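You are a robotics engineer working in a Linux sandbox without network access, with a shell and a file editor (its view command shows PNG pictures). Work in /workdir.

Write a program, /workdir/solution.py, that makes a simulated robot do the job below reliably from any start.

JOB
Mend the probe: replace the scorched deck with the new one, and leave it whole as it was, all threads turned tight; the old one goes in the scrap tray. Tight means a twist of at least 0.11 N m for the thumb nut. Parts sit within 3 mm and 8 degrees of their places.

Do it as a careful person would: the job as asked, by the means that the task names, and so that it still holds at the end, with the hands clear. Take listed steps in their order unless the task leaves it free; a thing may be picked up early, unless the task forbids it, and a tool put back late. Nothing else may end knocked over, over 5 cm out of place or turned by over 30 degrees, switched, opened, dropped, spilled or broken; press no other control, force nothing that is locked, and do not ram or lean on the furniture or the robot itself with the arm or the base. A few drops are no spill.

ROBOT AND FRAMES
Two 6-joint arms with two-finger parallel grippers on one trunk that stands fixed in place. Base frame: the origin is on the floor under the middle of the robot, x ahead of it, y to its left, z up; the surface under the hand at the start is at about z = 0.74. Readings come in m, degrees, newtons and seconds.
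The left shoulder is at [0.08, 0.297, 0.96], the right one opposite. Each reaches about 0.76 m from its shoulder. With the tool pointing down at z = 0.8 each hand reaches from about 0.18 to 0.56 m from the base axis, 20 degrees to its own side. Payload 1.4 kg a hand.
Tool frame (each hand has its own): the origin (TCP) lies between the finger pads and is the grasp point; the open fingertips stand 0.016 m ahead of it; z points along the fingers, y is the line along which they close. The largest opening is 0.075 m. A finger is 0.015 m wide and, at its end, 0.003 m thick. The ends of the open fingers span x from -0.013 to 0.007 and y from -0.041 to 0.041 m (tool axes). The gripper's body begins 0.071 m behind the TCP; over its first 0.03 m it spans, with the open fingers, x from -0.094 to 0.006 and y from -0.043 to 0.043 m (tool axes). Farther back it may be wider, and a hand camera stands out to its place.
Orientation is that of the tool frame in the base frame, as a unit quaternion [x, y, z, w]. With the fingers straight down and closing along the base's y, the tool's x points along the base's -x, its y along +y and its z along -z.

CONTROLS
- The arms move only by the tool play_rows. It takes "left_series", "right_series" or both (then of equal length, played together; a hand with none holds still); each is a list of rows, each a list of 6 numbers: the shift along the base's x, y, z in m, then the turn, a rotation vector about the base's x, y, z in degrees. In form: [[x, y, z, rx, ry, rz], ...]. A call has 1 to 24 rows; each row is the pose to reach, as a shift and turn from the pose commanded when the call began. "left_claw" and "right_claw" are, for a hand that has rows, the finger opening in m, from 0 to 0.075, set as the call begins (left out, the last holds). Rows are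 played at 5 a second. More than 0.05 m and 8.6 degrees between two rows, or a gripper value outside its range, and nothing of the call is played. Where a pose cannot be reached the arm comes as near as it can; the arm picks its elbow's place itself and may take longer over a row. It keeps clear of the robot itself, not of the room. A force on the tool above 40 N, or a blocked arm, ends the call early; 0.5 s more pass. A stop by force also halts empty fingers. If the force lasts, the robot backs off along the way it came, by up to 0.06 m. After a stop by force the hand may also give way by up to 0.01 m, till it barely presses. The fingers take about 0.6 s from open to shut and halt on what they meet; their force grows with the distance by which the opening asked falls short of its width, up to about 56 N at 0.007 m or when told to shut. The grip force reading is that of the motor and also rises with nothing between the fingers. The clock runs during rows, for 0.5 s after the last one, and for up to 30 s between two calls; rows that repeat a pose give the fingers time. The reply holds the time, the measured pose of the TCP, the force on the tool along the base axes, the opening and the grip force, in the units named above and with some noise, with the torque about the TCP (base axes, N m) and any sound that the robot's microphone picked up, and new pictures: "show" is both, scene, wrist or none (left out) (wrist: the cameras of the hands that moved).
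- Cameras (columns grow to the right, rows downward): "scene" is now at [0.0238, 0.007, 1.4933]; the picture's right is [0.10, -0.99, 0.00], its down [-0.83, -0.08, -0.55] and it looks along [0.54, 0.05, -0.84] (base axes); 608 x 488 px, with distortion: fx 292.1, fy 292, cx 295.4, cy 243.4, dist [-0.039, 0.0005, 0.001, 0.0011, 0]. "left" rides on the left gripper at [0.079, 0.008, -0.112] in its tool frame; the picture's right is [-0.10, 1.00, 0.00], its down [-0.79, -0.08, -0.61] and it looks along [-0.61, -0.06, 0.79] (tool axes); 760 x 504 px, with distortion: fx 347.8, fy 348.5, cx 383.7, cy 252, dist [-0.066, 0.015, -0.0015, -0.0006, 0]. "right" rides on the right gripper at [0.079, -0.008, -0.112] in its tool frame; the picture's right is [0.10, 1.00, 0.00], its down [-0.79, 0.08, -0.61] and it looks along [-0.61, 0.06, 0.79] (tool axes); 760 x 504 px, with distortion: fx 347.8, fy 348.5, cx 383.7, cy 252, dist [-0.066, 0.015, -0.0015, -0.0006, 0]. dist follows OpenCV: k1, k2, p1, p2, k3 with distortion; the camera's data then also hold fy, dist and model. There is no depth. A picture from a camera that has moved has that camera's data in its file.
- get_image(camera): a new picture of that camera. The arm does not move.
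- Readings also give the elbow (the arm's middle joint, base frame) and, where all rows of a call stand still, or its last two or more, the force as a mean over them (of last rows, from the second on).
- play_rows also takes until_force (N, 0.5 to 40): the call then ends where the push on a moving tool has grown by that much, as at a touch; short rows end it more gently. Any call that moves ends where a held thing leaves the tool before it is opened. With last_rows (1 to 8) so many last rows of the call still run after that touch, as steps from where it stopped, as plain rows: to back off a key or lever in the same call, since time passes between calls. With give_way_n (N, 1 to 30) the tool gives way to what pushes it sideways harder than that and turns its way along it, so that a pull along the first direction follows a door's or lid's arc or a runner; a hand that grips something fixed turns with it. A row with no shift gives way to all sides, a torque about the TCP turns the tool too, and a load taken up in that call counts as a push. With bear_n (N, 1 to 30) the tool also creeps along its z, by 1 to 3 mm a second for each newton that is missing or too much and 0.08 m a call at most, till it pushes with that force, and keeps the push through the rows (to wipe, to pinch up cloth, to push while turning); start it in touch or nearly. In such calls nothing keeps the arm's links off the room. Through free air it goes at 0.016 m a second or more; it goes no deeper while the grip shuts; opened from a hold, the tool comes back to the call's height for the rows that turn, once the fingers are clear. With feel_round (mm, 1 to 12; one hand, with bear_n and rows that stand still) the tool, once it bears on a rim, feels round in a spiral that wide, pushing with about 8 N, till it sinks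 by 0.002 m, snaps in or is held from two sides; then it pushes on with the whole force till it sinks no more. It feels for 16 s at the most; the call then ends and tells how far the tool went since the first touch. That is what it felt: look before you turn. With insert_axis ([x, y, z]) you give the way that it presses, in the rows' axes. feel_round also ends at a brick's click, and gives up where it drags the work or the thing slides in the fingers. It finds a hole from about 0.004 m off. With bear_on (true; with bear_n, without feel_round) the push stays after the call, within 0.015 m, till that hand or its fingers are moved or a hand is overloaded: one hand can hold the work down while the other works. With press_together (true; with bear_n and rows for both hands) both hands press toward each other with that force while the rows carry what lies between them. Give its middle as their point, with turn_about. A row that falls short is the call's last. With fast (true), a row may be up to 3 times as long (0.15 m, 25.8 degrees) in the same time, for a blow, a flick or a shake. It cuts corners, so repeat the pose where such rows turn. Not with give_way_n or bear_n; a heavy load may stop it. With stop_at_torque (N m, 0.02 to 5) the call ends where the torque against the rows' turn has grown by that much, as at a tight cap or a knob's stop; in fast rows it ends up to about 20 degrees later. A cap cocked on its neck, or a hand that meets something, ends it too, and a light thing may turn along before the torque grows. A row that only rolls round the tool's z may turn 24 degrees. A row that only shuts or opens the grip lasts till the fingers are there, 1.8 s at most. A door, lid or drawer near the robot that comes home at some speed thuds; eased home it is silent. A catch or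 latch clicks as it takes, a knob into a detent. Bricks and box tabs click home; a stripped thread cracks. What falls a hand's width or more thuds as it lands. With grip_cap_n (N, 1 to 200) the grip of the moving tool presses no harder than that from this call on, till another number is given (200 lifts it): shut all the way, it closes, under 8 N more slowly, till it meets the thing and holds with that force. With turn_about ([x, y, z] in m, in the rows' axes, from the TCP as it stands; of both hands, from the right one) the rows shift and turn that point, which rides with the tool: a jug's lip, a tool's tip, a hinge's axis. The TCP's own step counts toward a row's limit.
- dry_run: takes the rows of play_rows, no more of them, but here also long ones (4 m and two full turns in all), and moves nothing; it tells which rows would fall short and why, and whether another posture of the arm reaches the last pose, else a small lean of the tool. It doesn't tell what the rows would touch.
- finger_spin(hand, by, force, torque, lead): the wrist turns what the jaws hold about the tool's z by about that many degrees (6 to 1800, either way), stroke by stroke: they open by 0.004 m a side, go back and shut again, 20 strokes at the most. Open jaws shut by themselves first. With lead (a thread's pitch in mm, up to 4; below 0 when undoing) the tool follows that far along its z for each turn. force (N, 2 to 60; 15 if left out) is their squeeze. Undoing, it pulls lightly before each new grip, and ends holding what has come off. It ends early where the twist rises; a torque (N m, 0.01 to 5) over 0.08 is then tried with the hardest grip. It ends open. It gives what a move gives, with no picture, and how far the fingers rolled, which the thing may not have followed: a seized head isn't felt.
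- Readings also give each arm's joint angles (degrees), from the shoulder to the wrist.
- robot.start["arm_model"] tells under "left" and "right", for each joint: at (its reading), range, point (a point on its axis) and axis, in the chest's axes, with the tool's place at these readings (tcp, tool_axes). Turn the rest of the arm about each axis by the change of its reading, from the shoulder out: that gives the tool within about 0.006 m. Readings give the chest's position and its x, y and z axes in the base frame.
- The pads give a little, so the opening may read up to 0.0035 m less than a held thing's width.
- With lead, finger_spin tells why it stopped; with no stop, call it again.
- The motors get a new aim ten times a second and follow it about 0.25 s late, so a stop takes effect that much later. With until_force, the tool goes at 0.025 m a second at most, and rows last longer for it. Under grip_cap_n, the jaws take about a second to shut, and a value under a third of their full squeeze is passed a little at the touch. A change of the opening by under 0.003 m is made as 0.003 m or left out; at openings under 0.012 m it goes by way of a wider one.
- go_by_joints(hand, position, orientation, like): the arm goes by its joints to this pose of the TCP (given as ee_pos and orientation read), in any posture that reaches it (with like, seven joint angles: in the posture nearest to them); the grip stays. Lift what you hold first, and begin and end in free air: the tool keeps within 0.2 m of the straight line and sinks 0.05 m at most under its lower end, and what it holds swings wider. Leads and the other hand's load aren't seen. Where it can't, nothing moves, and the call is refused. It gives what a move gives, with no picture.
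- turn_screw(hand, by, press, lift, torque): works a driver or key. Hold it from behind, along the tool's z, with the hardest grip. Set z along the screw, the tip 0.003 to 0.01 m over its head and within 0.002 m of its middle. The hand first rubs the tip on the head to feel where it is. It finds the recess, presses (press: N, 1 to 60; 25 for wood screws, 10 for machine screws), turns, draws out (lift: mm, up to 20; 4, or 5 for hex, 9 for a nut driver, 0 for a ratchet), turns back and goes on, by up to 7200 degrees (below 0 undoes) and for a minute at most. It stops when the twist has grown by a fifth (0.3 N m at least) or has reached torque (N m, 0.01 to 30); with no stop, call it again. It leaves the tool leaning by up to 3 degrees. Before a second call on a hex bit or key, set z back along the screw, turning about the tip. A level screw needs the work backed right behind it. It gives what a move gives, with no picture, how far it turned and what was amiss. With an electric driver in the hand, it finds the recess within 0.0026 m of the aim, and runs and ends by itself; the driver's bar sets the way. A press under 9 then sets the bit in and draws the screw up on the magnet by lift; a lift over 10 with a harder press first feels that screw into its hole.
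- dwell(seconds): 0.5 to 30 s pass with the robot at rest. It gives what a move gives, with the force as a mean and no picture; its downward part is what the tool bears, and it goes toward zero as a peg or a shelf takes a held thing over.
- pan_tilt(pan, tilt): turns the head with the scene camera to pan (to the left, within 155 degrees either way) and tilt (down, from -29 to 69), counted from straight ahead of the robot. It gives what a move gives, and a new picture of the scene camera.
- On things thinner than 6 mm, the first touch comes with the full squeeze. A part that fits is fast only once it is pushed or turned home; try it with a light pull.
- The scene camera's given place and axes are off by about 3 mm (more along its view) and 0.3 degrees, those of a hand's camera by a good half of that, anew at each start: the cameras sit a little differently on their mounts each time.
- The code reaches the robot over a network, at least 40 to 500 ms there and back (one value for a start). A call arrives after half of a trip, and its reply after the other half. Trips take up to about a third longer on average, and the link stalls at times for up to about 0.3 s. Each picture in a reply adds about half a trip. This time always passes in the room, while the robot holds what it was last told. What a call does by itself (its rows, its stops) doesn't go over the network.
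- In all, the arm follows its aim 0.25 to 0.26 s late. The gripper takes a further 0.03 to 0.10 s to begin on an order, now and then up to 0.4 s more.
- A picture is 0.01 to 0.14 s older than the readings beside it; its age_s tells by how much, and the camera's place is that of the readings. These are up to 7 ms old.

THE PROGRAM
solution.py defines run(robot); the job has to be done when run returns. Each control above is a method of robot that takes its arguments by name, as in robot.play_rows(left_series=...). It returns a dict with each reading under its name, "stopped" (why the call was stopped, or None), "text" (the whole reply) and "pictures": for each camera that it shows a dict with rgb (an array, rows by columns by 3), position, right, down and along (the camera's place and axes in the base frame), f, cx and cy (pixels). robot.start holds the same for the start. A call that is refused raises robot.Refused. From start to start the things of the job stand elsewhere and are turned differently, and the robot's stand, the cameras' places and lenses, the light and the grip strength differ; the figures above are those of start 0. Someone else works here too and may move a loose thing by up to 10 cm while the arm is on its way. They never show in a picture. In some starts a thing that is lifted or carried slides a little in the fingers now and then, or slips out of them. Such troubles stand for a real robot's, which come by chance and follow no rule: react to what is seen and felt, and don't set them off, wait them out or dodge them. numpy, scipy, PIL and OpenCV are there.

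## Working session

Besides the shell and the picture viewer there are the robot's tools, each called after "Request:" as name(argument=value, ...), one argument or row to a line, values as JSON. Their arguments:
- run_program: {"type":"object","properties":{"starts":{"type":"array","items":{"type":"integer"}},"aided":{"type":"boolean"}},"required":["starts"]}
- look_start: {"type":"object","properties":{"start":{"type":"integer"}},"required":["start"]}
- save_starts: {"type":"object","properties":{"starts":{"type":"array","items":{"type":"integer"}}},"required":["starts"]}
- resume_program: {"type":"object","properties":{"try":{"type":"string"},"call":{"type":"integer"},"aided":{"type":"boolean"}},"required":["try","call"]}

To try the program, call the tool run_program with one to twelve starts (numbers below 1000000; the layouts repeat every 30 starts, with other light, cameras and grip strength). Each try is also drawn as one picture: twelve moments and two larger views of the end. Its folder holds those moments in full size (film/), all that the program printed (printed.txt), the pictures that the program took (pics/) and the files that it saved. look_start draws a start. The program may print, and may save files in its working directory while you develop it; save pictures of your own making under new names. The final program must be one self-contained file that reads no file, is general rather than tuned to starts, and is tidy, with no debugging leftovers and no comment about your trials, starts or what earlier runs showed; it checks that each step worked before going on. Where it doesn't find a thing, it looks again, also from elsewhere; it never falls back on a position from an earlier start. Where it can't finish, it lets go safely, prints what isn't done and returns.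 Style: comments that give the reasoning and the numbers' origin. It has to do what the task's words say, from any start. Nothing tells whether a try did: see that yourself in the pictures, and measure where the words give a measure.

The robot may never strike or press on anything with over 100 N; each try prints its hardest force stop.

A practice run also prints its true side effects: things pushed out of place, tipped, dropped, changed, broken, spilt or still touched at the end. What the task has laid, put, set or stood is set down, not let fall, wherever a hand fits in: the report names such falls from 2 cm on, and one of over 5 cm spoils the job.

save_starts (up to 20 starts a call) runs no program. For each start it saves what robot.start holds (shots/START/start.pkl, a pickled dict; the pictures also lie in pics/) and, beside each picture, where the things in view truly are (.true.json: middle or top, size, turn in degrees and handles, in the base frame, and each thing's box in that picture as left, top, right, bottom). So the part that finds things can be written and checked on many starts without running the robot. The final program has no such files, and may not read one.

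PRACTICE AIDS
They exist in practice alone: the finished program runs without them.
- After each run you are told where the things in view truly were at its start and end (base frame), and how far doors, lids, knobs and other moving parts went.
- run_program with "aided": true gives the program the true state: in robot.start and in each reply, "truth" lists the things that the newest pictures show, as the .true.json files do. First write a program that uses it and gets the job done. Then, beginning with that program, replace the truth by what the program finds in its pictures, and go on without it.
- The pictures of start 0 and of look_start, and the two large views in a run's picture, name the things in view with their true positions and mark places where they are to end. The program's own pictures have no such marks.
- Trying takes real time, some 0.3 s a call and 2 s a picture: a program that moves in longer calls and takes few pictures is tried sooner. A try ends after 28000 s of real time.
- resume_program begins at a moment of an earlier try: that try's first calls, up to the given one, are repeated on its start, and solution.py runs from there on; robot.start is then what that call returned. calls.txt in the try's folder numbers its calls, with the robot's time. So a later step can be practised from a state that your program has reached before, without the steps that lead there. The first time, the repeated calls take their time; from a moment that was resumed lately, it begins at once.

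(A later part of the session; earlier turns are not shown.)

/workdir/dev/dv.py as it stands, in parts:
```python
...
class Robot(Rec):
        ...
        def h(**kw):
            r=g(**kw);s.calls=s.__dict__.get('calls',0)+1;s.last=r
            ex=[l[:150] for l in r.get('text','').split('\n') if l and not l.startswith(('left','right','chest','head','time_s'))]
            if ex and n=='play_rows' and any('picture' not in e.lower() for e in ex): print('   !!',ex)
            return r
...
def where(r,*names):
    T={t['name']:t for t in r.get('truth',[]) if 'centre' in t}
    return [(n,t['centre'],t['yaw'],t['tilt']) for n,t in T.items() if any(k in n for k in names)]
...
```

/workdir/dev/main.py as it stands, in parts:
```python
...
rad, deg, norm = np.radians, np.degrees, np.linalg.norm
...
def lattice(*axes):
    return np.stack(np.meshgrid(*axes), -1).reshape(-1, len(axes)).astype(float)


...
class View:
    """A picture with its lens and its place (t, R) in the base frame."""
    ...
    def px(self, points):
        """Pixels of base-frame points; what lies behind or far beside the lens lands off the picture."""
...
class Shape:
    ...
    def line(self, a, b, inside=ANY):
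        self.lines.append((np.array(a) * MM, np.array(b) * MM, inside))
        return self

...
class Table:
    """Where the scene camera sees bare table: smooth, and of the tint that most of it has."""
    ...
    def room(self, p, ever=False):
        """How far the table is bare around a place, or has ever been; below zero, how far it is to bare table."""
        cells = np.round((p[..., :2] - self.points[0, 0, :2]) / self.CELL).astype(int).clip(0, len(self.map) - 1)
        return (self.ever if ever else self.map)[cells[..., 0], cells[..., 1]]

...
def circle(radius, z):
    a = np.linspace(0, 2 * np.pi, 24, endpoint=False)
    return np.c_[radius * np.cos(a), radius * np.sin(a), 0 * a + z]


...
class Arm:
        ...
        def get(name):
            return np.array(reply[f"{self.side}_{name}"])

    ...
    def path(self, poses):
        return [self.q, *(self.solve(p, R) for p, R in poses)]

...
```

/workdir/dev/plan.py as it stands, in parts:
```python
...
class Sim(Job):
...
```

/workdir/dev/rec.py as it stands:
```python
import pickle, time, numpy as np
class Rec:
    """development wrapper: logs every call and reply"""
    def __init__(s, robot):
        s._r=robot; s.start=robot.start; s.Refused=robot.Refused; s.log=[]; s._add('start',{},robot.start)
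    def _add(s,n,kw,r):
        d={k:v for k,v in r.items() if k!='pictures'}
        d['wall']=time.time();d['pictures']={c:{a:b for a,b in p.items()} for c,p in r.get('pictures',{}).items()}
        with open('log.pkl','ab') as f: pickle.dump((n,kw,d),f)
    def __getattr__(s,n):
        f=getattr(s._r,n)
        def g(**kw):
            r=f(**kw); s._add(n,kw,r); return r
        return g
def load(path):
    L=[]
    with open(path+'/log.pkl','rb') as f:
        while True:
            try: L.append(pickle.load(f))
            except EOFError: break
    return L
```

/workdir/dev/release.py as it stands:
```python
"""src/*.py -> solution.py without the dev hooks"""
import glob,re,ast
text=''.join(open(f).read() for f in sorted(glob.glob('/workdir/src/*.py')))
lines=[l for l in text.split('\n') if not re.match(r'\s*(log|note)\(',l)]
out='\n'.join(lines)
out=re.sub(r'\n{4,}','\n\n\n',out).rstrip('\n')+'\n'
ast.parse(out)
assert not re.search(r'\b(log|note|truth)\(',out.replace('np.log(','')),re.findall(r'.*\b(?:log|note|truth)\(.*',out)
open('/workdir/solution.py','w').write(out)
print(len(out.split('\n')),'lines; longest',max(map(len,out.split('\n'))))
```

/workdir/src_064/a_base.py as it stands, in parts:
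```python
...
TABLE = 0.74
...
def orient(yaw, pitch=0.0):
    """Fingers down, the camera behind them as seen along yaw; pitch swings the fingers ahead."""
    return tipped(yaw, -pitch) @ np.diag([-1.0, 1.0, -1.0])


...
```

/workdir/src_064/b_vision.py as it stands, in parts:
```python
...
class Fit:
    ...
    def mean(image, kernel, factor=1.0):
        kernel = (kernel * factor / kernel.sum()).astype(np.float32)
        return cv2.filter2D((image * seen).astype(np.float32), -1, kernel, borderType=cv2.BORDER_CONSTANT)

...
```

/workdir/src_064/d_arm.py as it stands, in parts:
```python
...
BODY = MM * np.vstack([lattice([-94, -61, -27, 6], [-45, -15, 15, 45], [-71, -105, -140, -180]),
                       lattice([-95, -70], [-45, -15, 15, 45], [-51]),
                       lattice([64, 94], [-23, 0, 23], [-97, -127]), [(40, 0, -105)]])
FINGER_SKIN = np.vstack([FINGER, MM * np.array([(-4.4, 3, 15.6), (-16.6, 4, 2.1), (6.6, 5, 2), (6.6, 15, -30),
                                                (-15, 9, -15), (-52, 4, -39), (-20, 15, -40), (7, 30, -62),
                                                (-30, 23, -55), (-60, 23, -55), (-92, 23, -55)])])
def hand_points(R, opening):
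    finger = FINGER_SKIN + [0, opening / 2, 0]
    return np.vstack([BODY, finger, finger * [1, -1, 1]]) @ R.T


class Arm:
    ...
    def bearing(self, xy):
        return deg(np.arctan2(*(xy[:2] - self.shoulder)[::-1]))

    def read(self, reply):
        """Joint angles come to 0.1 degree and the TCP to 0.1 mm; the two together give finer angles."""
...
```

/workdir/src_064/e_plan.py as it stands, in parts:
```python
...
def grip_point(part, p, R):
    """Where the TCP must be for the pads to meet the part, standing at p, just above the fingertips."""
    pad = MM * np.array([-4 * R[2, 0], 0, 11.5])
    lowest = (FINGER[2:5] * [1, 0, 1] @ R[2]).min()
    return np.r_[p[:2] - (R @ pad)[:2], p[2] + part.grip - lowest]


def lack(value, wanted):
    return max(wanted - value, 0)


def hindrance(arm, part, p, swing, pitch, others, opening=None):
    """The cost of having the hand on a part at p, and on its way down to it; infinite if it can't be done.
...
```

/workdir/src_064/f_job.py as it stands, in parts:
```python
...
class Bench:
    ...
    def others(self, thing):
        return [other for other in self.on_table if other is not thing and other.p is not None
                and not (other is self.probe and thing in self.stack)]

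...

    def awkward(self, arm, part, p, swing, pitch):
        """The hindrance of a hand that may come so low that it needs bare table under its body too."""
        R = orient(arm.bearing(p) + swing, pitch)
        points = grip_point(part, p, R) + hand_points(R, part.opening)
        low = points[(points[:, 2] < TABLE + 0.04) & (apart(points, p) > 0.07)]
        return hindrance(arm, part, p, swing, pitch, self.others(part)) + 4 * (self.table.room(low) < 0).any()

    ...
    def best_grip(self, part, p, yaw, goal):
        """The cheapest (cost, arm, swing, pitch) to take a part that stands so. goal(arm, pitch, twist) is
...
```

```bash
cd /workdir; cat > /tmp/m.py <<'E'
import sys,json;sys.path.insert(0,'/workdir')
import numpy as np,cv2
from PIL import Image
import solution as S
def pic(n):
    d=json.load(open(f'runs/066_start2076/pics/{n}.json'));d['rgb']=np.array(Image.open(f'runs/066_start2076/pics/{n}.png').convert('RGB'));return S.View(d)
t=S.Table(pic('034_scene'),S.Table(pic('006_scene'),None))
v=pic('204_left')
# place of the deck from its pixel in picture 204
g=S.lattice(np.arange(.3,.45,.001),np.arange(.42,.6,.001),[.755]);p=g[np.linalg.norm(v.px(g)-[384,195],axis=1).argmin()]
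print('deck at',p,'room',t.room(p),'ever',t.room(p,True))
for q in [(.41,.483),(.42,.483),(.41,.447),(.40,.483)]: print(q,t.room(np.array(q)))
im=np.where(t.map>0,200,90).astype(np.uint8);z=6;im=cv2.cvtColor(cv2.resize(im[::-1,::-1],None,fx=z,fy=z,interpolation=0),cv2.COLOR_GRAY2BGR)
f=lambda p:tuple(np.round((len(t.map)-.5-(np.array(p)[:2]-t.points[0,0,:2])/t.CELL)[::-1]*z).astype(int).tolist())
cv2.circle(im,f(p),30,(0,160,0),2)
for y in(.483,.447):cv2.line(im,f((.41,y)),f((.77,y)),(0,0,255),1)
cv2.imwrite('/tmp/map.png',im[500:1250,0:900])
E
python3 /tmp/m.py; cat dev/main.py | head -40; sed -n 1355,1380p solution.py >/dev/null; grep -n "def park" -A24 src/e_plan.py; grep -n "cramped" -B4 -A3 src/e_plan.py
```

```text
deck at [0.364 0.501 0.755] room 0.0479535 ever 0.0479535
(0.41, 0.483) -0.005
(0.42, 0.483) -0.010984499
(0.41, 0.447) -0.005
(0.4, 0.483) 0.01
"""Mend the probe: swap the scorched deck for the new one, close the probe up tight, scrap the old deck.

The probe is a base with a threaded rod and a shorter key rod. Over them go four decks (the scorched
one lowest), a clear shell, a lid and a thumb nut.

1. Find the probe, the new deck and the tray; carry the probe to where one arm can lift straight up over it.
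2. Undo the nut. Take the parts off one by one and stand each on bare table.
3. Put on the new deck, then the other parts in their old order.
4. Run the nut down and tighten it against the other hand, reading the twist in both wrists.
5. With the table clear again, stand the scorched deck in the tray. Put the probe back and take the hands away.

The arms' readings are off by more than the holes have play. So each move that matters goes by the
hand's camera, which sees the held part and its goal in one picture. Each step checks its result; if it
has failed, the program takes stock of what has slipped, been moved or fallen over, and tries it again.

Lengths are in m and angles in degrees, unless a comment says otherwise; joint angles are in radians.
"""
from contextlib import suppress
from functools import partial

import cv2
import numpy as np
from scipy.ndimage import gaussian_filter1d
from scipy.spatial.transform import Rotation

rad, deg, norm = np.radians, np.degrees, np.linalg.norm
MM = 1e-3
TABLE = 0.74
UP = np.array([0.0, 0.0, 1.0])
AHEAD = np.array([0.48, 0.0])  # the middle of what both hands reach


class Trouble(Exception):
    """A step that could not be done; the text says which."""


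class Lost(Trouble):
    def __init__(self, thing, how="is not where it was"):
        super().__init__(f"the {thing.name} {how}")
        self.thing = thing
```

View /tmp/map.png

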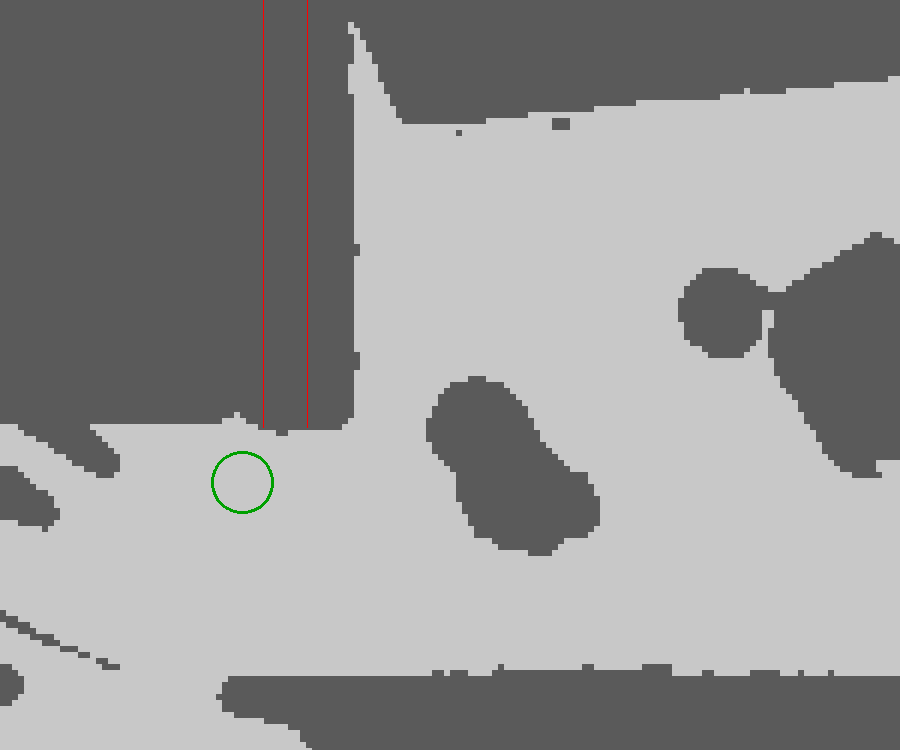

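```bash
cd /workdir; cat dev/dv.py 2>/dev/null | head -20; cat dev/dl.sh; diff <(grep -v "^\s*\(log\|note\)(" dev/main.py) solution.py | head -20; grep -ln "def park" src/*; python3 - <<'E'
import json,collections
c=collections.Counter();h=collections.defaultdict(list)
for s in range(30):
    d=json.load(open(f'/workdir/shots/{s}/pics/000_scene.true.json'))
    d=d if isinstance(d,list) else d.get('things',d)
    for t in d:
        if 'centre' in t and 'size' in t and t['centre'][0]<0.8 and abs(t['centre'][1])<0.8:
            c[t['name']]+=1;h[t['name']].append(t.get('foot_top_z',[0,0])[1]-.74)
for k,v in c.most_common(): print(k,v,round(max(h[k]),3),end=' | ')
E
```

```text
"""dev helpers for main.py"""
import sys,pickle,numpy as np,cv2
sys.path.insert(0,'/workdir/dev')
import main as M
from main import *
from fit import tile
np.set_printoptions(precision=2,suppress=True,linewidth=180)
def views(run):
    out=[]
    with open('/workdir/runs/'+run+'/views.pkl','rb') as f:
        while True:
            try: d=pickle.load(f)
            except EOFError: return out
            v=View.__new__(View);v.__dict__.update(d['v']);v.img=v.rgb.astype(np.float32);v.blocked=v.mask.astype(np.float32);d['v']=v;out.append(d)
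def draw(v,f,size=400,pad=12,tag=''):
    e=f.edges
    if e.count<12: return np.zeros((size,size,3),np.uint8)
    uv=e.uv;c=(uv.min(0)+uv.max(0))/2;h=(uv.max(0)-uv.min(0)).max()/2+pad;z=size/2/h
    A=np.array([[z,0,size/2-z*c[0]],[0,z,size/2-z*c[1]]]);im=cv2.warpAffine(np.clip((v.img/255)**.7*255,0,255).astype(np.uint8),A,(size,size),flags=cv2.INTER_CUBIC)
    for p,m in zip(uv,getattr(e,'met',np.zeros(len(uv)))): cv2.circle(im,tuple(np.round(A@np.r_[p,1]).astype(int).tolist()),1,(0,255,255) if m else (255,0,255),-1)
#!/bin/sh
# condensed log of a drop test from step $2 on
sed -n "/STEP $2 /,\$p" /workdir/runs/$1/log.txt | grep -vE "slide|RISE|#[0-9]+ (lid|nut) \[|  off |held " | cut -c1-190 | sed -E 's/ +/ /g; s/ d \[[^]]*\]//; s/([0-9]\.[0-9])[0-9]{3,}/\1/g; s/ share [0-9.]+//' | awk '/merits/{printf "   m %s %s %s\n", $4,$5,$6; next} {print}'
1067d1066
< 
src/f_job.py
probe base 30 0.124 | new deck 30 0.018 | camera deck 30 0.066 | compass deck 30 0.084 | radio deck 30 0.102 | probe shell 30 0.102 | probe lid 30 0.112 | thumb nut 30 0.126 | scorched deck 30 0.048 | scrap tray 28 0.025 | main spar 23 0.028 | rear spar 23 0.027 | servo rib 19 0.034 | spar rest 17 0.014 | wing rib 11 0.033 | leaflet 1 0.265 | 
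```

```bash
cd /workdir; grep -n "def park" -A24 src/f_job.py; grep -n "cramped" -B4 -A3 src/*.py; cat > dev/clear.py <<'E'
"""true clearance of the hand from the neighbouring kit in the planning simulator: python3 dev/clear.py MODE first last"""
import sys;sys.path.insert(0,'/workdir/dev')
from plan import *
import plan,json
OWN=('probe','deck','nut','tray')
def foreign(L):
    d=json.load(open(f'/workdir/shots/{L}/pics/000_scene.true.json'));d=d if isinstance(d,list) else d.get('things',d)
    return [t for t in d if 'centre' in t and 'size' in t and not any(w in t['name'] for w in OWN)]
# the spars, the ribs' board and the jig are partly hidden in single pictures: pool them by the spars' place
def boxes(L):
    out=[]
    for t in foreign(L):
        s=t['size'];y=np.radians(t.get('yaw',0))
        out.append((np.array(t['centre']),np.array(s)/2,np.array([[np.cos(y),-np.sin(y),0],[np.sin(y),np.cos(y),0],[0,0,1]]),t['name']))
    return out
I=np.array([(i,j) for i in range(len(FINGER_SKIN)) for j in range(i)])
DENSE=np.vstack([FINGER_SKIN[I[:,0]]*w+FINGER_SKIN[I[:,1]]*(1-w) for w in (0,.25,.5,.75,1)])
old_audit=Sim.audit
def audit(s,arm,part):
    old_audit(s,arm,part)
    f=DENSE+[0,part.opening/2,0];pts=arm.p-s.bias[arm]+np.vstack([BODY,f,f*[1,-1,1]])@arm.R.T
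    if not hasattr(s,'bx'): s.bx=boxes(s.L)
    g=min([(np.linalg.norm(np.maximum(np.abs((pts-c)@R)-h,0),axis=1).min(),n) for c,h,R,n in s.bx],default=(1,''))
    s.events.append(('gap',round(g[0]*1e3),g[1],part.name,'put' if arm.held is part else 'take',round(float(s.bare.room(pts[pts[:,2]<TABLE+.035]).min(initial=1))*1e3)))
Sim.audit=audit
_init=Sim.__init__
def init(s,seed,mode): s.L=seed%30;_init(s,seed,mode)
Sim.__init__=init
if __name__=='__main__':
    import multiprocessing as mp
    mode=sys.argv[1];a=sys.argv[2:];seeds=list(map(int,a[0].split(','))) if len(a)==1 else range(int(a[0]),int(a[1]))
    with mp.Pool(2) as P: R=P.map(one,[(s,mode) for s in seeds],1)
    least=[]
    for seed,res,n,tr,ev,tight,t in R:
        gs=sorted(e[1:] for e in ev if e[0]=='gap');least.append(gs[0][0])
        if res!='ok': print('FAIL',seed,res)
        if gs[0][0]<10: print(seed,'L%d'%(seed%30),[g for g in gs if g[0]<10])
    least=np.array(least);print('ok %d of %d; grips mean %.1f max %d; cpu mean %.1f max %.0f'%(sum(r[1]=='ok' for r in R),len(R),np.mean([r[2] for r in R]),max(r[2] for r in R),np.mean([r[6] for r in R]),max(r[6] for r in R)))
    print('tries with a gap under 2/5/10/15 mm:',[(least<x).sum() for x in (2,5,10,15)])
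    print('troubles',[(r[0],r[3][0][:40]) for r in R if r[1]=='ok' and r[3]][:25]);print('tight',[(r[0],r[5]) for r in R if r[5]][:25])
E
time timeout 400 python3 dev/clear.py same 0 30
```

```text
252:    def park(self, arm, goal):
253-        """Stand the held part near the probe, so that it can be taken from there for its goal;
254-        failing that, so that it can be taken at all, and go on from there in another grip."""
255-        part, (pitch, twist) = arm.held, arm.held_as()
256-        options = [(apart(p, self.probe.p) / 0.2 + abs(swing) / 180 + lack(self.table.room(p), 0.05) / 0.04, p, swing)
257-                   for p in self.free_spots(part, 0.022) if apart(p, arm.shoulder) > 0.19 for swing in SWINGS]
258-
259-        def to_put(p, swing):
260-            return hindrance(arm, part, p, swing, pitch, self.others(part))
261-
262-        def to_take(goal, p, swing):
263-            grip = self.best_grip(part, p, arm.bearing(p) + swing + twist, goal)
264-            return 0.3 * grip[0] if grip else np.inf
265-
266-        best = cheapest(options, to_put, partial(to_take, goal)) or cheapest(options, to_put, partial(to_take, anyhow))
267-        if best is None:
268-            raise Trouble(f"there is no room on the table for the {part.name}")
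269-        _, p, swing = best
270-        log("PARK", part.name, arm.side, swing, p * 1e3, "cost %.1f" % best[0])
271-        heading = arm.bearing(p) + swing
272-        self.see_held(arm, self.travel(arm, *arm.holding(p + 0.02 * UP, heading), look=True))
273-        self.set_down(arm, p, heading)
274-
275-    def stand_up(self, part):
276-        """Right a fallen part. The hand takes it pitched one way and sets it down pitched the other way,
src/f_job.py-371-                   for arm in self.arms for swing in SWINGS for pitch in {part.pitch, *PITCHES}]
src/f_job.py-372-
src/f_job.py-373-        def surcharge(arm, swing, pitch):
src/f_job.py-374-            tips = p + np.outer([1, -1], turned(arm.bearing(p) + swing)[:, 1]) * (part.radius + 0.03)
src/f_job.py:375:            cramped = np.sum(self.table.room(tips) < -0.005) * (part is not self.probe)
src/f_job.py:376:            return cramped + hindrance(arm, part, p, swing, pitch, self.others(part))
src/f_job.py-377-
src/f_job.py-378-        return cheapest([option for option in options if option[0] < np.inf], surcharge)
src/f_job.py-379-
0 L0 [(1, 'main spar', 'scorched deck', 'put', -29)]
16 L16 [(0, 'leaflet', 'scorched deck', 'put', 40), (8, 'leaflet', 'scorched deck', 'take', 56)]
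20 L20 [(6, 'main spar', 'scorched deck', 'put', -25)]
21 L21 [(8, 'servo rib', 'scorched deck', 'put', -10)]
22 L22 [(8, 'main spar', 'camera deck', 'take', -5), (9, 'main spar', 'camera deck', 'put', 5)]
24 L24 [(5, 'rear spar', 'camera deck', 'put', -5), (5, 'rear spar', 'camera deck', 'take', 5)]
ok 30 of 30; grips mean 18.7 max 20; cpu mean 13.2 max 25
tries with a gap under 2/5/10/15 mm: [np.int64(2), np.int64(2), np.int64(6), np.int64(10)]
troubles [(0, 'as taken a twist of 0.20 N m.'), (1, 'as taken a twist of 0.20 N m.'), (2, 'as taken a twist of 0.20 N m.'), (3, 'as taken a twist of 0.20 N m.'), (4, 'as taken a twist of 0.20 N m.'), (5, 'as taken a twist of 0.20 N m.'), (6, 'as taken a twist of 0.20 N m.'), (7, 'as taken a twist of 0.20 N m.'), (8, 'as taken a twist of 0.20 N m.'), (9, 'as taken a twist of 0.20 N m.'), (10, 'as taken a twist of 0.20 N m.'), (11, 'as taken a twist of 0.20 N m.'), (12, 'as taken a twist of 0.20 N m.'), (13, 'as taken a twist of 0.20 N m.'), (14, 'as taken a twist of 0.20 N m.'), (15, 'as taken a twist of 0.20 N m.'), (16, 'as taken a twist of 0.20 N m.'), (17, 'as taken a twist of 0.20 N m.'), (18, 'as taken a twist of 0.20 N m.'), (19, 'as taken a twist of 0.20 N m.'), (20, 'as taken a twist of 0.20 N m.'), (21, 'as taken a twist of 0.20 N m.'), (22, 'as taken a twist of 0.20 N m.'), (23, 'as taken a twist of 0.20 N m.'), (24, 'as taken a twist of 0.20 N m.')]
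tight []
real	3m19.855s
user	6m35.084s
sys	0m0.174s
```

```bash
cd /workdir; python3 - <<'E'
p='src/f_job.py';s=open(p).read()
s=s.replace('''            return hindrance(arm, part, p, swing, pitch, self.others(part))

        def to_take(goal, p, swing):
            grip = self.best_grip(part, p, arm.bearing(p) + swing + twist, goal)
            return 0.3 * grip[0] if grip else np.inf
''','''            return hindrance(arm, part, p, swing, pitch, self.others(part)) + self.overhang(part, p, arm, swing, pitch)

        def to_take(goal, p, swing):
            grip = self.best_grip(part, p, arm.bearing(p) + swing + twist, goal)
            return 0.3 * grip[0] + self.overhang(part, p, *grip[1:]) if grip else np.inf
''')
s=s.replace('''    def awkward(self, arm, part, p, swing, pitch):
''','''    def overhang(self, part, p, arm, swing, pitch):
        """The cost of the fingers coming within 15 mm of table that was never seen bare. The neighbouring kit
        is up to 35 mm high, and at that height the open fingers stand 30 to 40 mm beyond a deck's rim."""
        R = orient(arm.bearing(p) + swing, pitch)
        points = grip_point(part, p, R) + hand_points(R, part.opening)
        room = self.table.room(points[points[:, 2] < TABLE + 0.05], ever=True).min(initial=1)
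        return min(lack(room, 0.015), 0.025) / 0.008

    def awkward(self, arm, part, p, swing, pitch):
''')
open(p,'w').write(s)
p='dev/clear.py';s=open(p).read()
s=s.replace("if __name__","""_survey=Sim.survey
def survey(s,things,pan=0):
    before=s.table;r=_survey(s,things,pan);s.table.ever=s.table.map if before is None else np.maximum(s.table.map,before.ever);return r
Sim.survey=survey
if __name__""").replace("print('troubles',[(r[0],r[3][0][:40]) for r in R if r[1]=='ok' and r[3]][:25])","print('troubles',[(r[0],[x[:40] for x in r[3] if 'twist' not in x]) for r in R if any('twist' not in x for x in r[3])])")
open(p,'w').write(s)
E
diff -r src src_064; cat src/*.py > dev/main_b.py; time MAIN=main_b timeout 500 python3 dev/clear.py same 0 30
```

```text
diff -r src/f_job.py src_064/f_job.py
260c260
<             return hindrance(arm, part, p, swing, pitch, self.others(part)) + self.overhang(part, p, arm, swing, pitch)
---
>             return hindrance(arm, part, p, swing, pitch, self.others(part))
264c264
<             return 0.3 * grip[0] + self.overhang(part, p, *grip[1:]) if grip else np.inf
---
>             return 0.3 * grip[0] if grip else np.inf
346,353d345
< 
<     def overhang(self, part, p, arm, swing, pitch):
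<         """The cost of the fingers coming within 15 mm of table that was never seen bare. The neighbouring kit
<         is up to 35 mm high, and at that height the open fingers stand 30 to 40 mm beyond a deck's rim."""
<         R = orient(arm.bearing(p) + swing, pitch)
<         points = grip_point(part, p, R) + hand_points(R, part.opening)
<         room = self.table.room(points[points[:, 2] < TABLE + 0.05], ever=True).min(initial=1)
<         return min(lack(room, 0.015), 0.025) / 0.008
ok 30 of 30; grips mean 18.7 max 20; cpu mean 12.6 max 24
tries with a gap under 2/5/10/15 mm: [np.int64(0), np.int64(0), np.int64(0), np.int64(2)]
troubles []
tight []
real	3m12.077s
user	6m17.976s
sys	0m0.196s
```

```bash
cd /workdir; python3 dev/release.py; cp solution.py dev/release_067.py; rm -rf src_067; cp -r src src_067; diff solution.py dev/release_064.py; python3 -m pyflakes solution.py 2>&1 | head; python3 -c "import solution"
```

```text
2087 lines; longest 119
1366c1366
<             return hindrance(arm, part, p, swing, pitch, self.others(part)) + self.overhang(part, p, arm, swing, pitch)
---
>             return hindrance(arm, part, p, swing, pitch, self.others(part))
1370c1370
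<             return 0.3 * grip[0] + self.overhang(part, p, *grip[1:]) if grip else np.inf
---
>             return 0.3 * grip[0] if grip else np.inf
1447,1454d1446
< 
<     def overhang(self, part, p, arm, swing, pitch):
<         """The cost of the fingers coming within 15 mm of table that was never seen bare. The neighbouring kit
<         is up to 35 mm high, and at that height the open fingers stand 30 to 40 mm beyond a deck's rim."""
<         R = orient(arm.bearing(p) + swing, pitch)
<         points = grip_point(part, p, R) + hand_points(R, part.opening)
<         room = self.table.room(points[points[:, 2] < TABLE + 0.05], ever=True).min(initial=1)
<         return min(lack(room, 0.015), 0.025) / 0.008
python3.13: No module named pyflakes
```

Request:
run_program(
  starts=[2106,2100,2090,2094],
  aided=false,
)

```text
start 2106: the program ran to its end; ended at 795 s after 419 calls; force stops 0; side effects: none; picture: runs/067_start2106/film.png
truly, at the start (base frame, m): probe base middle [0.56, 0.239, 0.802], turned -124.0 degrees; new deck middle [0.502, 0.102, 0.749], turned 161.0 degrees; camera deck middle [0.56, 0.239, 0.797], turned -124.0 degrees; compass deck middle [0.56, 0.239, 0.815], turned -124.0 degrees; radio deck middle [0.56, 0.239, 0.833], turned -124.0 degrees; probe shell middle [0.56, 0.239, 0.806], turned -124.0 degrees; probe lid middle [0.56, 0.239, 0.847], turned -124.0 degrees; thumb nut middle [0.56, 0.239, 0.859], turned -124.0 degrees; scorched deck middle [0.56, 0.239, 0.779], turned -124.0 degrees; scrap tray top [0.467, -0.021, 0.744], turned -148.0 degrees; scrap tray middle [0.467, -0.021, 0.752], turned -148.0 degrees; main spar middle [0.59, 0.447, 0.759], turned 0.0 degrees; rear spar middle [0.59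, 0.483, 0.758], turned 0.0 degrees; servo rib middle [0.518, 0.544, 0.761], turned -90.0 degrees; spar rest middle [0.59, 0.465, 0.747], turned 0.0 degrees; wing rib middle [0.517, 0.597, 0.76], turned -90.0 degrees
truly, at the end (base frame, m): probe base middle [0.563, 0.231, 0.802], turned -123.0 degrees; new deck middle [0.562, 0.231, 0.779], turned -124.0 degrees; camera deck middle [0.562, 0.231, 0.797], turned -124.0 degrees; compass deck middle [0.562, 0.23, 0.815], turned -121.0 degrees; radio deck middle [0.562, 0.23, 0.833], turned -123.0 degrees; probe shell middle [0.563, 0.23, 0.806], turned -127.0 degrees; probe lid middle [0.563, 0.231, 0.847], turned -123.0 degrees; thumb nut middle [0.563, 0.231, 0.859], turned -117.0 degrees; scorched deck middle [0.464, -0.021, 0.753], turned -150.0 degrees; scrap tray top [0.464, -0.023, 0.744], turned -148.0 degrees; servo rib middle [0.518, 0.544, 0.761], turned -90.0 degrees; wing rib middle [0.517, 0.597, 0.76], turned -90.0 degrees; rear spar middle [0.59, 0.483, 0.758], turned 0.0 degrees; wing rib middle [0.522, 0.634, 0.762], turned -90.0 degrees; main spar middle [0.59, 0.447, 0.759], turned 0.0 degrees; rib holder middle [0.522, 0.605, 0.748], turned -90.0 degrees
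Trouble: the camera deck is not where it was
The nut has taken a twist of 0.20 N m.
Done: the new deck is in, the nut is tight and the scorched deck is in the tray.

start 2100: the program ran to its end; ended at 826 s after 459 calls; force stops 0; side effects: none; picture: runs/067_start2100/film.png
truly, at the start (base frame, m): probe base middle [0.528, 0.15, 0.802], turned -118.0 degrees; new deck middle [0.526, -0.16, 0.749], turned 144.0 degrees; camera deck middle [0.528, 0.15, 0.797], turned -118.0 degrees; compass deck middle [0.528, 0.15, 0.815], turned -118.0 degrees; radio deck middle [0.528, 0.15, 0.833], turned -118.0 degrees; probe shell middle [0.528, 0.15, 0.806], turned -118.0 degrees; probe lid middle [0.528, 0.15, 0.847], turned -118.0 degrees; thumb nut middle [0.528, 0.15, 0.859], turned -118.0 degrees; scorched deck middle [0.528, 0.15, 0.779], turned -118.0 degrees; scrap tray top [0.446, 0.022, 0.744], turned 11.0 degrees; scrap tray middle [0.446, 0.022, 0.752], turned 11.0 degrees; main spar middle [0.64, 0.397, 0.759], turned 0.0 degrees; rear spar middle [0.64, 0.433, 0.758], turned 0.0 degrees; servo rib middle [0.568, 0.494, 0.761], turned -90.0 degrees; spar rest middle [0.64, 0.415, 0.747], turned 0.0 degrees
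truly, at the end (base frame, m): probe base middle [0.535, 0.158, 0.802], turned -120.0 degrees; new deck middle [0.535, 0.158, 0.779], turned -120.0 degrees; camera deck middle [0.535, 0.158, 0.797], turned -120.0 degrees; compass deck middle [0.535, 0.159, 0.815], turned -120.0 degrees; radio deck middle [0.535, 0.159, 0.833], turned -120.0 degrees; probe shell middle [0.535, 0.158, 0.806], turned -121.0 degrees; probe lid middle [0.535, 0.158, 0.847], turned -120.0 degrees; thumb nut middle [0.535, 0.158, 0.859], turned -138.0 degrees; scorched deck middle [0.444, 0.037, 0.753], turned -176.0 degrees; scrap tray top [0.448, 0.022, 0.744], turned 11.0 degrees; servo rib middle [0.568, 0.494, 0.761], turned -90.0 degrees; wing rib middle [0.567, 0.547, 0.76], turned -90.0 degrees; wing rib middle [0.572, 0.584, 0.762], turned -90.0 degrees; wing rib middle [0.564, 0.621, 0.759], turned -90.0 degrees; rib holder middle [0.572, 0.555, 0.748], turned -90.0 degrees; rear spar middle [0.64, 0.433, 0.758], turned 0.0 degrees
Trouble: the new deck is not where it was
The nut has taken a twist of 0.19 N m.
Done: the new deck is in, the nut is tight and the scorched deck is in the tray.

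start 2090: the program ran to its end; ended at 849 s after 429 calls; force stops 0; side effects: none; picture: runs/067_start2090/film.png
truly, at the start (base frame, m): probe base middle [0.5, 0.32, 0.802], turned -167.0 degrees; new deck middle [0.39, -0.022, 0.749], turned 34.0 degrees; camera deck middle [0.5, 0.32, 0.797], turned -167.0 degrees; compass deck middle [0.5, 0.32, 0.815], turned -167.0 degrees; radio deck middle [0.5, 0.32, 0.833], turned -167.0 degrees; probe shell middle [0.5, 0.32, 0.806], turned -167.0 degrees; probe lid middle [0.5, 0.32, 0.847], turned -167.0 degrees; thumb nut middle [0.5, 0.32, 0.859], turned -167.0 degrees; scorched deck middle [0.5, 0.32, 0.779], turned -167.0 degrees; scrap tray top [0.55, 0.01, 0.744], turned -90.0 degrees; scrap tray middle [0.55, 0.01, 0.752], turned -90.0 degrees; main spar middle [0.54, 0.497, 0.759], turned 0.0 degrees; rear spar middle [0.54, 0.533, 0.758], turned 0.0 degrees; servo rib middle [0.468, 0.594, 0.761], turned -90.0 degrees; spar rest middle [0.54, 0.515, 0.747], turned 0.0 degrees; wing rib middle [0.467, 0.647, 0.76], turned -90.0 degrees
truly, at the end (base frame, m): probe base middle [0.497, 0.321, 0.802], turned -168.0 degrees; new deck middle [0.497, 0.321, 0.779], turned -168.0 degrees; camera deck middle [0.497, 0.321, 0.797], turned -168.0 degrees; compass deck middle [0.497, 0.321, 0.815], turned -168.0 degrees; radio deck middle [0.497, 0.321, 0.833], turned -168.0 degrees; probe shell middle [0.497, 0.321, 0.806], turned -168.0 degrees; probe lid middle [0.497, 0.321, 0.847], turned -169.0 degrees; thumb nut middle [0.497, 0.321, 0.859], turned 62.0 degrees; scorched deck middle [0.55, 0.01, 0.753], turned -158.0 degrees; scrap tray top [0.55, 0.008, 0.744], turned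 -90.0 degrees; servo rib middle [0.468, 0.594, 0.761], turned -90.0 degrees; rear spar middle [0.54, 0.533, 0.758], turned 0.0 degrees; main spar middle [0.54, 0.497, 0.759], turned 0.0 degrees; wing rib middle [0.467, 0.647, 0.76], turned -90.0 degrees; wing rib middle [0.471, 0.684, 0.762], turned -90.0 degrees; rib holder middle [0.472, 0.655, 0.748], turned -90.0 degrees
The nut has taken a twist of 0.23 N m.
Done: the new deck is in, the nut is tight and the scorched deck is in the tray.

start 2094: the program ran to its end; ended at 702 s after 280 calls; force stops 0; side effects: none; picture: runs/067_start2094/film.png
truly, at the start (base frame, m): probe base middle [0.553, 0.206, 0.802], turned -108.0 degrees; new deck middle [0.381, 0.178, 0.749], turned 1.0 degrees; camera deck middle [0.553, 0.206, 0.797], turned -108.0 degrees; compass deck middle [0.553, 0.206, 0.815], turned -108.0 degrees; radio deck middle [0.553, 0.206, 0.833], turned -108.0 degrees; probe shell middle [0.553, 0.206, 0.806], turned -108.0 degrees; probe lid middle [0.553, 0.206, 0.847], turned -108.0 degrees; thumb nut middle [0.553, 0.206, 0.859], turned -108.0 degrees; scorched deck middle [0.553, 0.206, 0.779], turned -108.0 degrees; scrap tray top [0.347, 0.053, 0.744], turned -108.0 degrees; scrap tray middle [0.347, 0.053, 0.752], turned -108.0 degrees; main spar middle [0.54, 0.497, 0.759], turned 0.0 degrees; rear spar middle [0.54, 0.533, 0.758], turned 0.0 degrees; spar rest middle [0.54, 0.515, 0.747], turned 0.0 degrees; servo rib middle [0.468, 0.594, 0.761], turned -90.0 degrees
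truly, at the end (base frame, m): probe base middle [0.349, 0.334, 0.802], turned -106.0 degrees; new deck middle [0.308, 0.605, 0.749], turned 2.0 degrees; camera deck middle [0.29, 0.511, 0.749], turned -69.0 degrees; compass deck middle [0.484, 0.393, 0.749], turned -100.0 degrees; radio deck middle [0.289, 0.233, 0.749], turned -149.0 degrees; probe shell middle [0.46, -0.067, 0.776], turned -132.0 degrees; probe lid middle [0.453, 0.29, 0.745], turned -95.0 degrees; thumb nut middle [0.287, 0.423, 0.747], turned -164.0 degrees; scorched deck middle [0.5, 0.215, 0.749], turned 167.0 degrees; scrap tray top [0.347, 0.053, 0.744], turned -108.0 degrees; servo rib middle [0.468, 0.594, 0.761], turned -90.0 degrees; rear spar middle [0.54, 0.533, 0.758], turned 0.0 degrees; main spar middle [0.54, 0.497, 0.759], turned 0.0 degrees; wing rib middle [0.467, 0.647, 0.76], turned -90.0 degrees; spar rest middle [0.54, 0.515, 0.747], turned 0.0 degrees; wing rib middle [0.472, 0.684, 0.762], turned -90.0 degrees
Trouble: the left arm was stopped: stopped in row 10 (left hand): the held thing left the tool; the commanded pose is now the measured one
Trouble: the left arm was stopped: stopped in row 9 (left hand): the held thing left the tool; the commanded pose is now the measured one
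Trouble: the shell is not where it was
Trouble: the probe is not where it was
Trouble: the probe is not where it was
Trouble: the probe is not where it was
Trouble: the probe is not where it was
Trouble: the probe is not where it was
Trouble: the probe is not where it was
Not done: could not put on the new deck (the probe is not where it was), nor what comes after it.
```

```bash
cd /workdir; cat runs/067_start2094/calls.txt | tail -75 | tr '\n' ';'; ls runs/067_start2094/pics | grep png | tail -40 | tr '\n' ' '; sed -n 1168,1312p solution.py; sed -n 545,578p solution.py; sed -n 620,641p solution.py; grep -n "def see_probe" -A9 solution.py
```

```text
206 504.2 s play_rows;207 510.0 s play_rows;208 511.0 s play_rows;209 512.8 s play_rows;210 514.2 s play_rows;211 515.6 s play_rows;212 517.5 s play_rows;213 522.3 s play_rows;214 524.1 s play_rows;215 527.0 s play_rows;216 528.6 s play_rows;217 530.4 s play_rows;218 531.7 s play_rows;219 533.9 s play_rows;220 536.1 s play_rows;221 541.0 s play_rows;222 542.8 s play_rows;223 544.1 s play_rows;224 545.9 s play_rows;225 547.3 s play_rows;226 548.7 s play_rows;227 550.4 s play_rows;228 552.2 s play_rows;229 553.5 s play_rows;230 555.3 s play_rows;231 557.0 s play_rows;232 558.7 s play_rows;233 560.0 s play_rows;234 561.8 s play_rows;235 563.4 s play_rows;236 565.0 s play_rows;237 566.7 s play_rows;238 568.3 s play_rows;239 569.5 s play_rows;240 571.1 s play_rows;241 572.8 s play_rows;242 574.8 s dwell;243 575.8 s play_rows;244 579.8 s play_rows;245 584.9 s play_rows;246 589.8 s play_rows;247 594.4 s play_rows;248 596.5 s dwell;249 597.5 s play_rows;250 601.5 s play_rows;251 606.8 s play_rows;252 612.0 s play_rows;253 616.7 s play_rows;254 618.8 s dwell;255 619.8 s play_rows;256 623.9 s play_rows;257 629.1 s play_rows;258 634.1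 s play_rows;259 638.8 s play_rows;260 640.9 s dwell;261 641.9 s play_rows;262 646.1 s play_rows;263 651.3 s play_rows;264 656.4 s play_rows;265 661.1 s play_rows;266 663.0 s dwell;267 664.1 s play_rows;268 668.1 s play_rows;269 673.4 s play_rows;270 678.7 s play_rows;271 683.3 s play_rows;272 685.3 s dwell;273 686.4 s play_rows;274 692.0 s play_rows;275 693.1 s play_rows;276 694.9 s play_rows;277 696.3 s play_rows;278 697.8 s play_rows;279 699.6 s play_rows;280 701.7 s play_rows;225_left.png 226_left.png 227_left.png 229_left.png 232_left.png 234_left.png 235_left.png 239_left.png 240_left.png 241_left.png 242_left.png 243_left.png 244_left.png 247_left.png 251_left.png 253_left.png 255_left.png 256_left.png 258_left.png 259_left.png 261_left.png 264_left.png 266_left.png 268_left.png 270_left.png 274_left.png 280_left.png 283_left.png 287_right.png 289_left.png 294_right.png 296_left.png 300_right.png 303_left.png 307_right.png 309_left.png 314_right.png 316_left.png 320_left.png 323_left.png         return missing

    def locate(self, arm, view, thing, reach=0.045, floor=0.0):
        """Find a thing that stands within reach of where it was, so high up, in a hand's picture.
        Returns by how much it stands higher than that."""
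        may_hang = thing.fallen and self.nut not in [thing, *self.stack] and apart(thing.p, self.probe.p) < 0.15
        hanging = find_hanging(view, thing, self.probe.p) if may_hang else None
        # Other things may hide it or be taken for it; those behind it do neither once its place is well known.
        farthest = np.inf if reach > 0.02 else apart(thing.p, view.t) + thing.radius
        for other in self.others(thing):
            if (other not in (self.tray, self.shell) and (other.p - view.t) @ view.R[:, 2] > 0.05
                    and apart(other.p, view.t) - other.radius < farthest):
                view.block(other.hull())

        def free(p, margin=0.005):  # the tray's label has round letters, like the nut's hole
            if thing.fallen and self.table.room(p, ever=True) < -0.012 and apart(p, self.tray.p) > 0.07:
                return False  # that is the floor, or something that is no part of the job
            return all(other.gap(at(p)) > margin for other in self.others(thing)
                       if other is not self.tray or thing is self.nut)

        fit = find_thing(view, thing, reach, floor, arm.doubt(thing.p), free)
        if thing.fallen:
            lying = find_fallen(view, thing, reach, arm.doubt(thing.p), free, fit)
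            lying = surest(view, thing, [lying, hanging]) if lying and hanging else lying or hanging
            was_lying = tilt_of(thing.R) > 60  # then it has the benefit of the doubt
            least = max(thing.merit(view, fit) - 0.2 * was_lying, 0.55 - 0.08 * was_lying)
            if lying and tilt_of(lying.R) > 5 and thing.merit(view, lying) > least:
                thing.p, thing.R = lying.p, lying.R
                return 0.0
        if thing.merit(view, fit) < (0.55 if reach > 0.02 else 0.45):  # on bare table a fit gets up to 0.4
            raise Lost(thing)
        if thing.fallen and tilt_of(thing.R) > 5:
            thing.R = np.eye(3)
        thing.fallen &= norm(view.t - fit.p) > 0.25  # only a close look proves that it stands
        if thing.keyed:
            R = fit.R @ turned(key_yaw(view, fit.p, fit.R, thing.hue))
            fit = Fit(view, thing.shape(), fit.p, R, (1, 1, arm.doubt(thing.p)[1], 3), (3,))
        excess = fit.p[2] - TABLE - floor
        if thing is not self.tray:
            arm.learn(view, fit, thing, floor)
        thing.p = fit.p
        if thing.keyed or thing is self.tray:
            thing.R = turned(yaw_of(fit.R))
        return excess

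    def look_for(self, thing, swing):
        """Whether the nearer free hand's camera, swung so far, finds a thing around where it is thought to be."""
        for arm in sorted(self.arms, key=lambda arm: apart(thing.p, arm.shoulder)):
            # From 0.06 m before it and 0.19 m up, the picture takes in 0.13 m all round it.
            yaw = arm.bearing(thing.p) + swing
            pitch = np.clip(250 * (apart(thing.p, arm.shoulder) - 0.38), 0, 25)
            p, R = at(thing.p - turned(yaw) @ [0.06 + 0.006 * pitch, 0, 0], 0.19), orient(yaw, pitch)
            if arm.held is None and arm.reach(p, R) is not None:
                view, arm.watched = self.travel(arm, p, R, opening=0.075, look=True), None
                for reach in (0.04, 0.14):
                    with suppress(Lost):
                        self.locate(arm, view, thing, reach)
                        return True
                break
        return False

    def search(self, thing):
        """Look for a thing that is hidden or has been moved or dropped: with a hand's camera from several sides,
        and in between with the scene camera, which at least shows where something new lies."""
        if thing.p is None:  # the one place that the scene camera does not see is behind the probe
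            thing.p = at(AHEAD) if self.probe.p is None else at(self.probe.p + 0.08 * unit(self.probe.p * [1, 1, 0]))
        for swing, pan in ((0, 0), (60, 20), (-60, -20)):
            if self.look_for(thing, swing):
                return
            last = thing.p, thing.R
            if not self.survey([thing], pan) and (not thing.fallen or self.look_for(thing, swing)):
                return
            places = sorted(self.table.strays(self.others(thing)), key=partial(apart, last[0]))
            for p in places[:4]:
                thing.p, thing.R = p, turned(yaw_of(thing.R))
                if self.look_for(thing, swing):
                    return
            thing.p, thing.R = last
        thing.fallen = thing not in (self.tray, self.probe)
        raise Lost(thing, "is nowhere to be seen on the table")

    def see_held(self, arm, view):
        """Find the held part in the fingers, in which it may have slid."""
        part, (p, R) = arm.held, arm.carried()
        shape = part.fallen_shape(view, p, R) if part.fallen else part.shape()
        fit = Fit(view, shape, p, R, (2, 2, 1, 2))
        if fit.good < 0.6 and not part.fallen:
            fit = max(fit, Fit(view, shape, p, R, (6, 6, 8, 8), (22, 10, 4)), key=lambda fit: fit.good)
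        if arm.opening < part.width - 0.005:
            raise Trouble(f"the {part.name} is not in the fingers")
        part.seen = fit.good > 0.45
        part.p, part.R = (fit.p, fit.R) if part.seen else (p, R)
        arm.note_grip(part.p, part.R)
        if part is not self.shell:
            view.block(part.hull())

    # ----- Moving, gripping and setting down

    def travel_height(self, arm):
        """Of the TCP, for the fingers and all that hangs from them to pass 20 mm over the tallest thing."""
        hang = 0.017 if arm.held is None else max(0.017, norm(arm.in_hand[0]) + 0.005)
        tops = [part.hull()[:, 2].max() for part in self.on_table if part.fallen]
        return max([TABLE + self.probe.top, *tops]) + 0.02 + hang

    def travel(self, arm, p, R, **options):
        self.rest(arm.other)
        return arm.travel(p, R, self.travel_height(arm), **options)

    def rest(self, arm):
        """Out to the side, where the arm hides nothing and is not in the other's way."""
        R = orient(40 * arm.outward)
        p = at(np.r_[arm.shoulder, 0] - 0.25 * R[:, 0], 0.24)
        if norm(arm.p - p) > 0.03:
            arm.travel(p, R, self.travel_height(arm))

    def hover(self, arm, part, p, R):
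        """Bring the open hand over a part that was last seen at p, and find it from there."""
        view = self.travel(arm, grip_point(part, p, R) + 0.05 * UP, R, opening=part.opening, look=True)
        self.locate(arm, view, part)

    def close_on(self, arm, part, R, look, higher=0.0):
        """Come down on a part, looking again on the way, for it may be moved at any time; then grip it."""
        def target():
            return grip_point(part, part.foot(part.p, part.R) + higher * UP, R)

        look(arm.go(target() + 0.02 * UP, R, look=True))
        for _ in range(3):
            arm.settle(target(), R, 0.0015)
            look(arm.hold(look=True))
            if norm((target() - arm.p) / [0.0028, 0.0028, 0.0018]) < 1:
                break
        if arm.p[2] > target()[2] + 0.008:
            arm.barred.append(arm.q)  # the next try takes another grip
            raise Trouble(f"something keeps the hand from getting down to the {part.name}")
        arm.note_grip(part.p, part.R)
        view = arm.relax(5, opening=0.0, squeeze=part.squeeze, look=True)
        arm.watched = None
        if not arm.grips(part.width):
            arm.relax(3, opening=part.opening)
            raise Trouble(f"the fingers missed the {part.name}")
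        arm.held, arm.load, part.landed = part, WEIGHT * (part is self.probe), None
        (self.stack if part in self.stack else self.on_table).remove(part)
        self.see_held(arm, view)

    def release(self, arm, opening=None):
        return np.min([np.hypot(np.maximum(aside - r, 0), np.maximum(above - top, 0)) for r, top in self.bulk()], 0)


class Probe(Part):
    """The base with the parts that are on it. It is carried by the nut; the heavy base keeps it upright."""

    def __init__(self, decks, shell, lid, nut):
        super().__init__("probe", RED, 29, 112, 131, 0, 117, 200)
        self.stack, self.shell, self.lid, self.nut = [*decks, shell, lid, nut], shell, lid, nut

    @property
    def width(self):
        return self.nut.width

    def shape(self, marks=True):
        shape = Shape().solid(29, 0, 30).ring(29, 0, DARK).flank(29, 0, 30, DARK)
        if self.lid in self.stack:
            return self.lid.draw(shape.solid(29, 30, 102), 102, marks=False)
        if self.shell in self.stack:
            return shape.solid(29, 30, 84).ring(25, 94).ring(6, 102).flank(2.5, 102, 120)
        for deck in self.stack:
            deck.draw(shape, deck.seat / MM, marks=False)
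        return shape.ring(29, 30).flank(2.5, 30 + 18 * len(self.stack), 120)

    def bulk(self):
        return [(self.radius, BASE_TOP), ((KEY_ARM + 2) * MM, KEY_TOP), (HOLE * MM, ROD_TOP),
                *((part.radius, part.seat + part.top) for part in self.stack)]

    def candidates(self, view, xy, reach, floor=0.0):
        discs = [(part.radius, part.seat + part.face, part.hue) for part in self.stack if part.hue is not None]
        radius, face, hue = discs[-1] if discs else (self.radius, BASE_TOP, None)
        return [(p, np.eye(3)) for p in find_discs(view, xy, reach, radius, face, hue)]




def surest(view, thing, fits):
    """The best of these fits; one that is mostly hidden counts less."""
    return max(fits, key=lambda fit: thing.merit(view, fit) * fit.edges.share ** 0.5)


def find_thing(view, thing, reach, floor, doubt, free):
    """The best fit near where the thing was, at a place that is free. A camera that looks nearly level judges
    distance poorly at first, so unless the fit is good it is tried again more widely."""
    shape, (height, tilt) = thing.shape(marks=False), doubt
    starts = [(at(thing.p, floor), turned(yaw_of(thing.R)))]
    starts += [(p, R) for p, R in thing.candidates(view, thing.p, reach, floor) if free(p)]
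    fits = []
    for side, spans in ((1 + height, (10, 4)), (8, (24, 8))):
        fits += [Fit(view, shape, p, R, (side, height, tilt, 5), spans) for p, R in starts]
        best = surest(view, thing, fits)
        if best.good > 0.8:
            break
    return best


1787:    def see_probe(self, view):
1788-        """A close look past what the hand holds; returns how far the probe is off the table."""
1789-        fit = Fit(view, self.probe.shape(), self.probe.p, np.eye(3), (3, 1.5, 0.3, 1))
1790-        if fit.good < 0.4:
1791-            raise Lost(self.probe)
1792-        self.probe.p = at(fit.p)
1793-        return fit.p[2] - TABLE
1794-
1795-    def slide(self, height, heading, step=0.005, look=False):
1796-        """Move the held part along the rod; returns by how much it stays above that height."""
```

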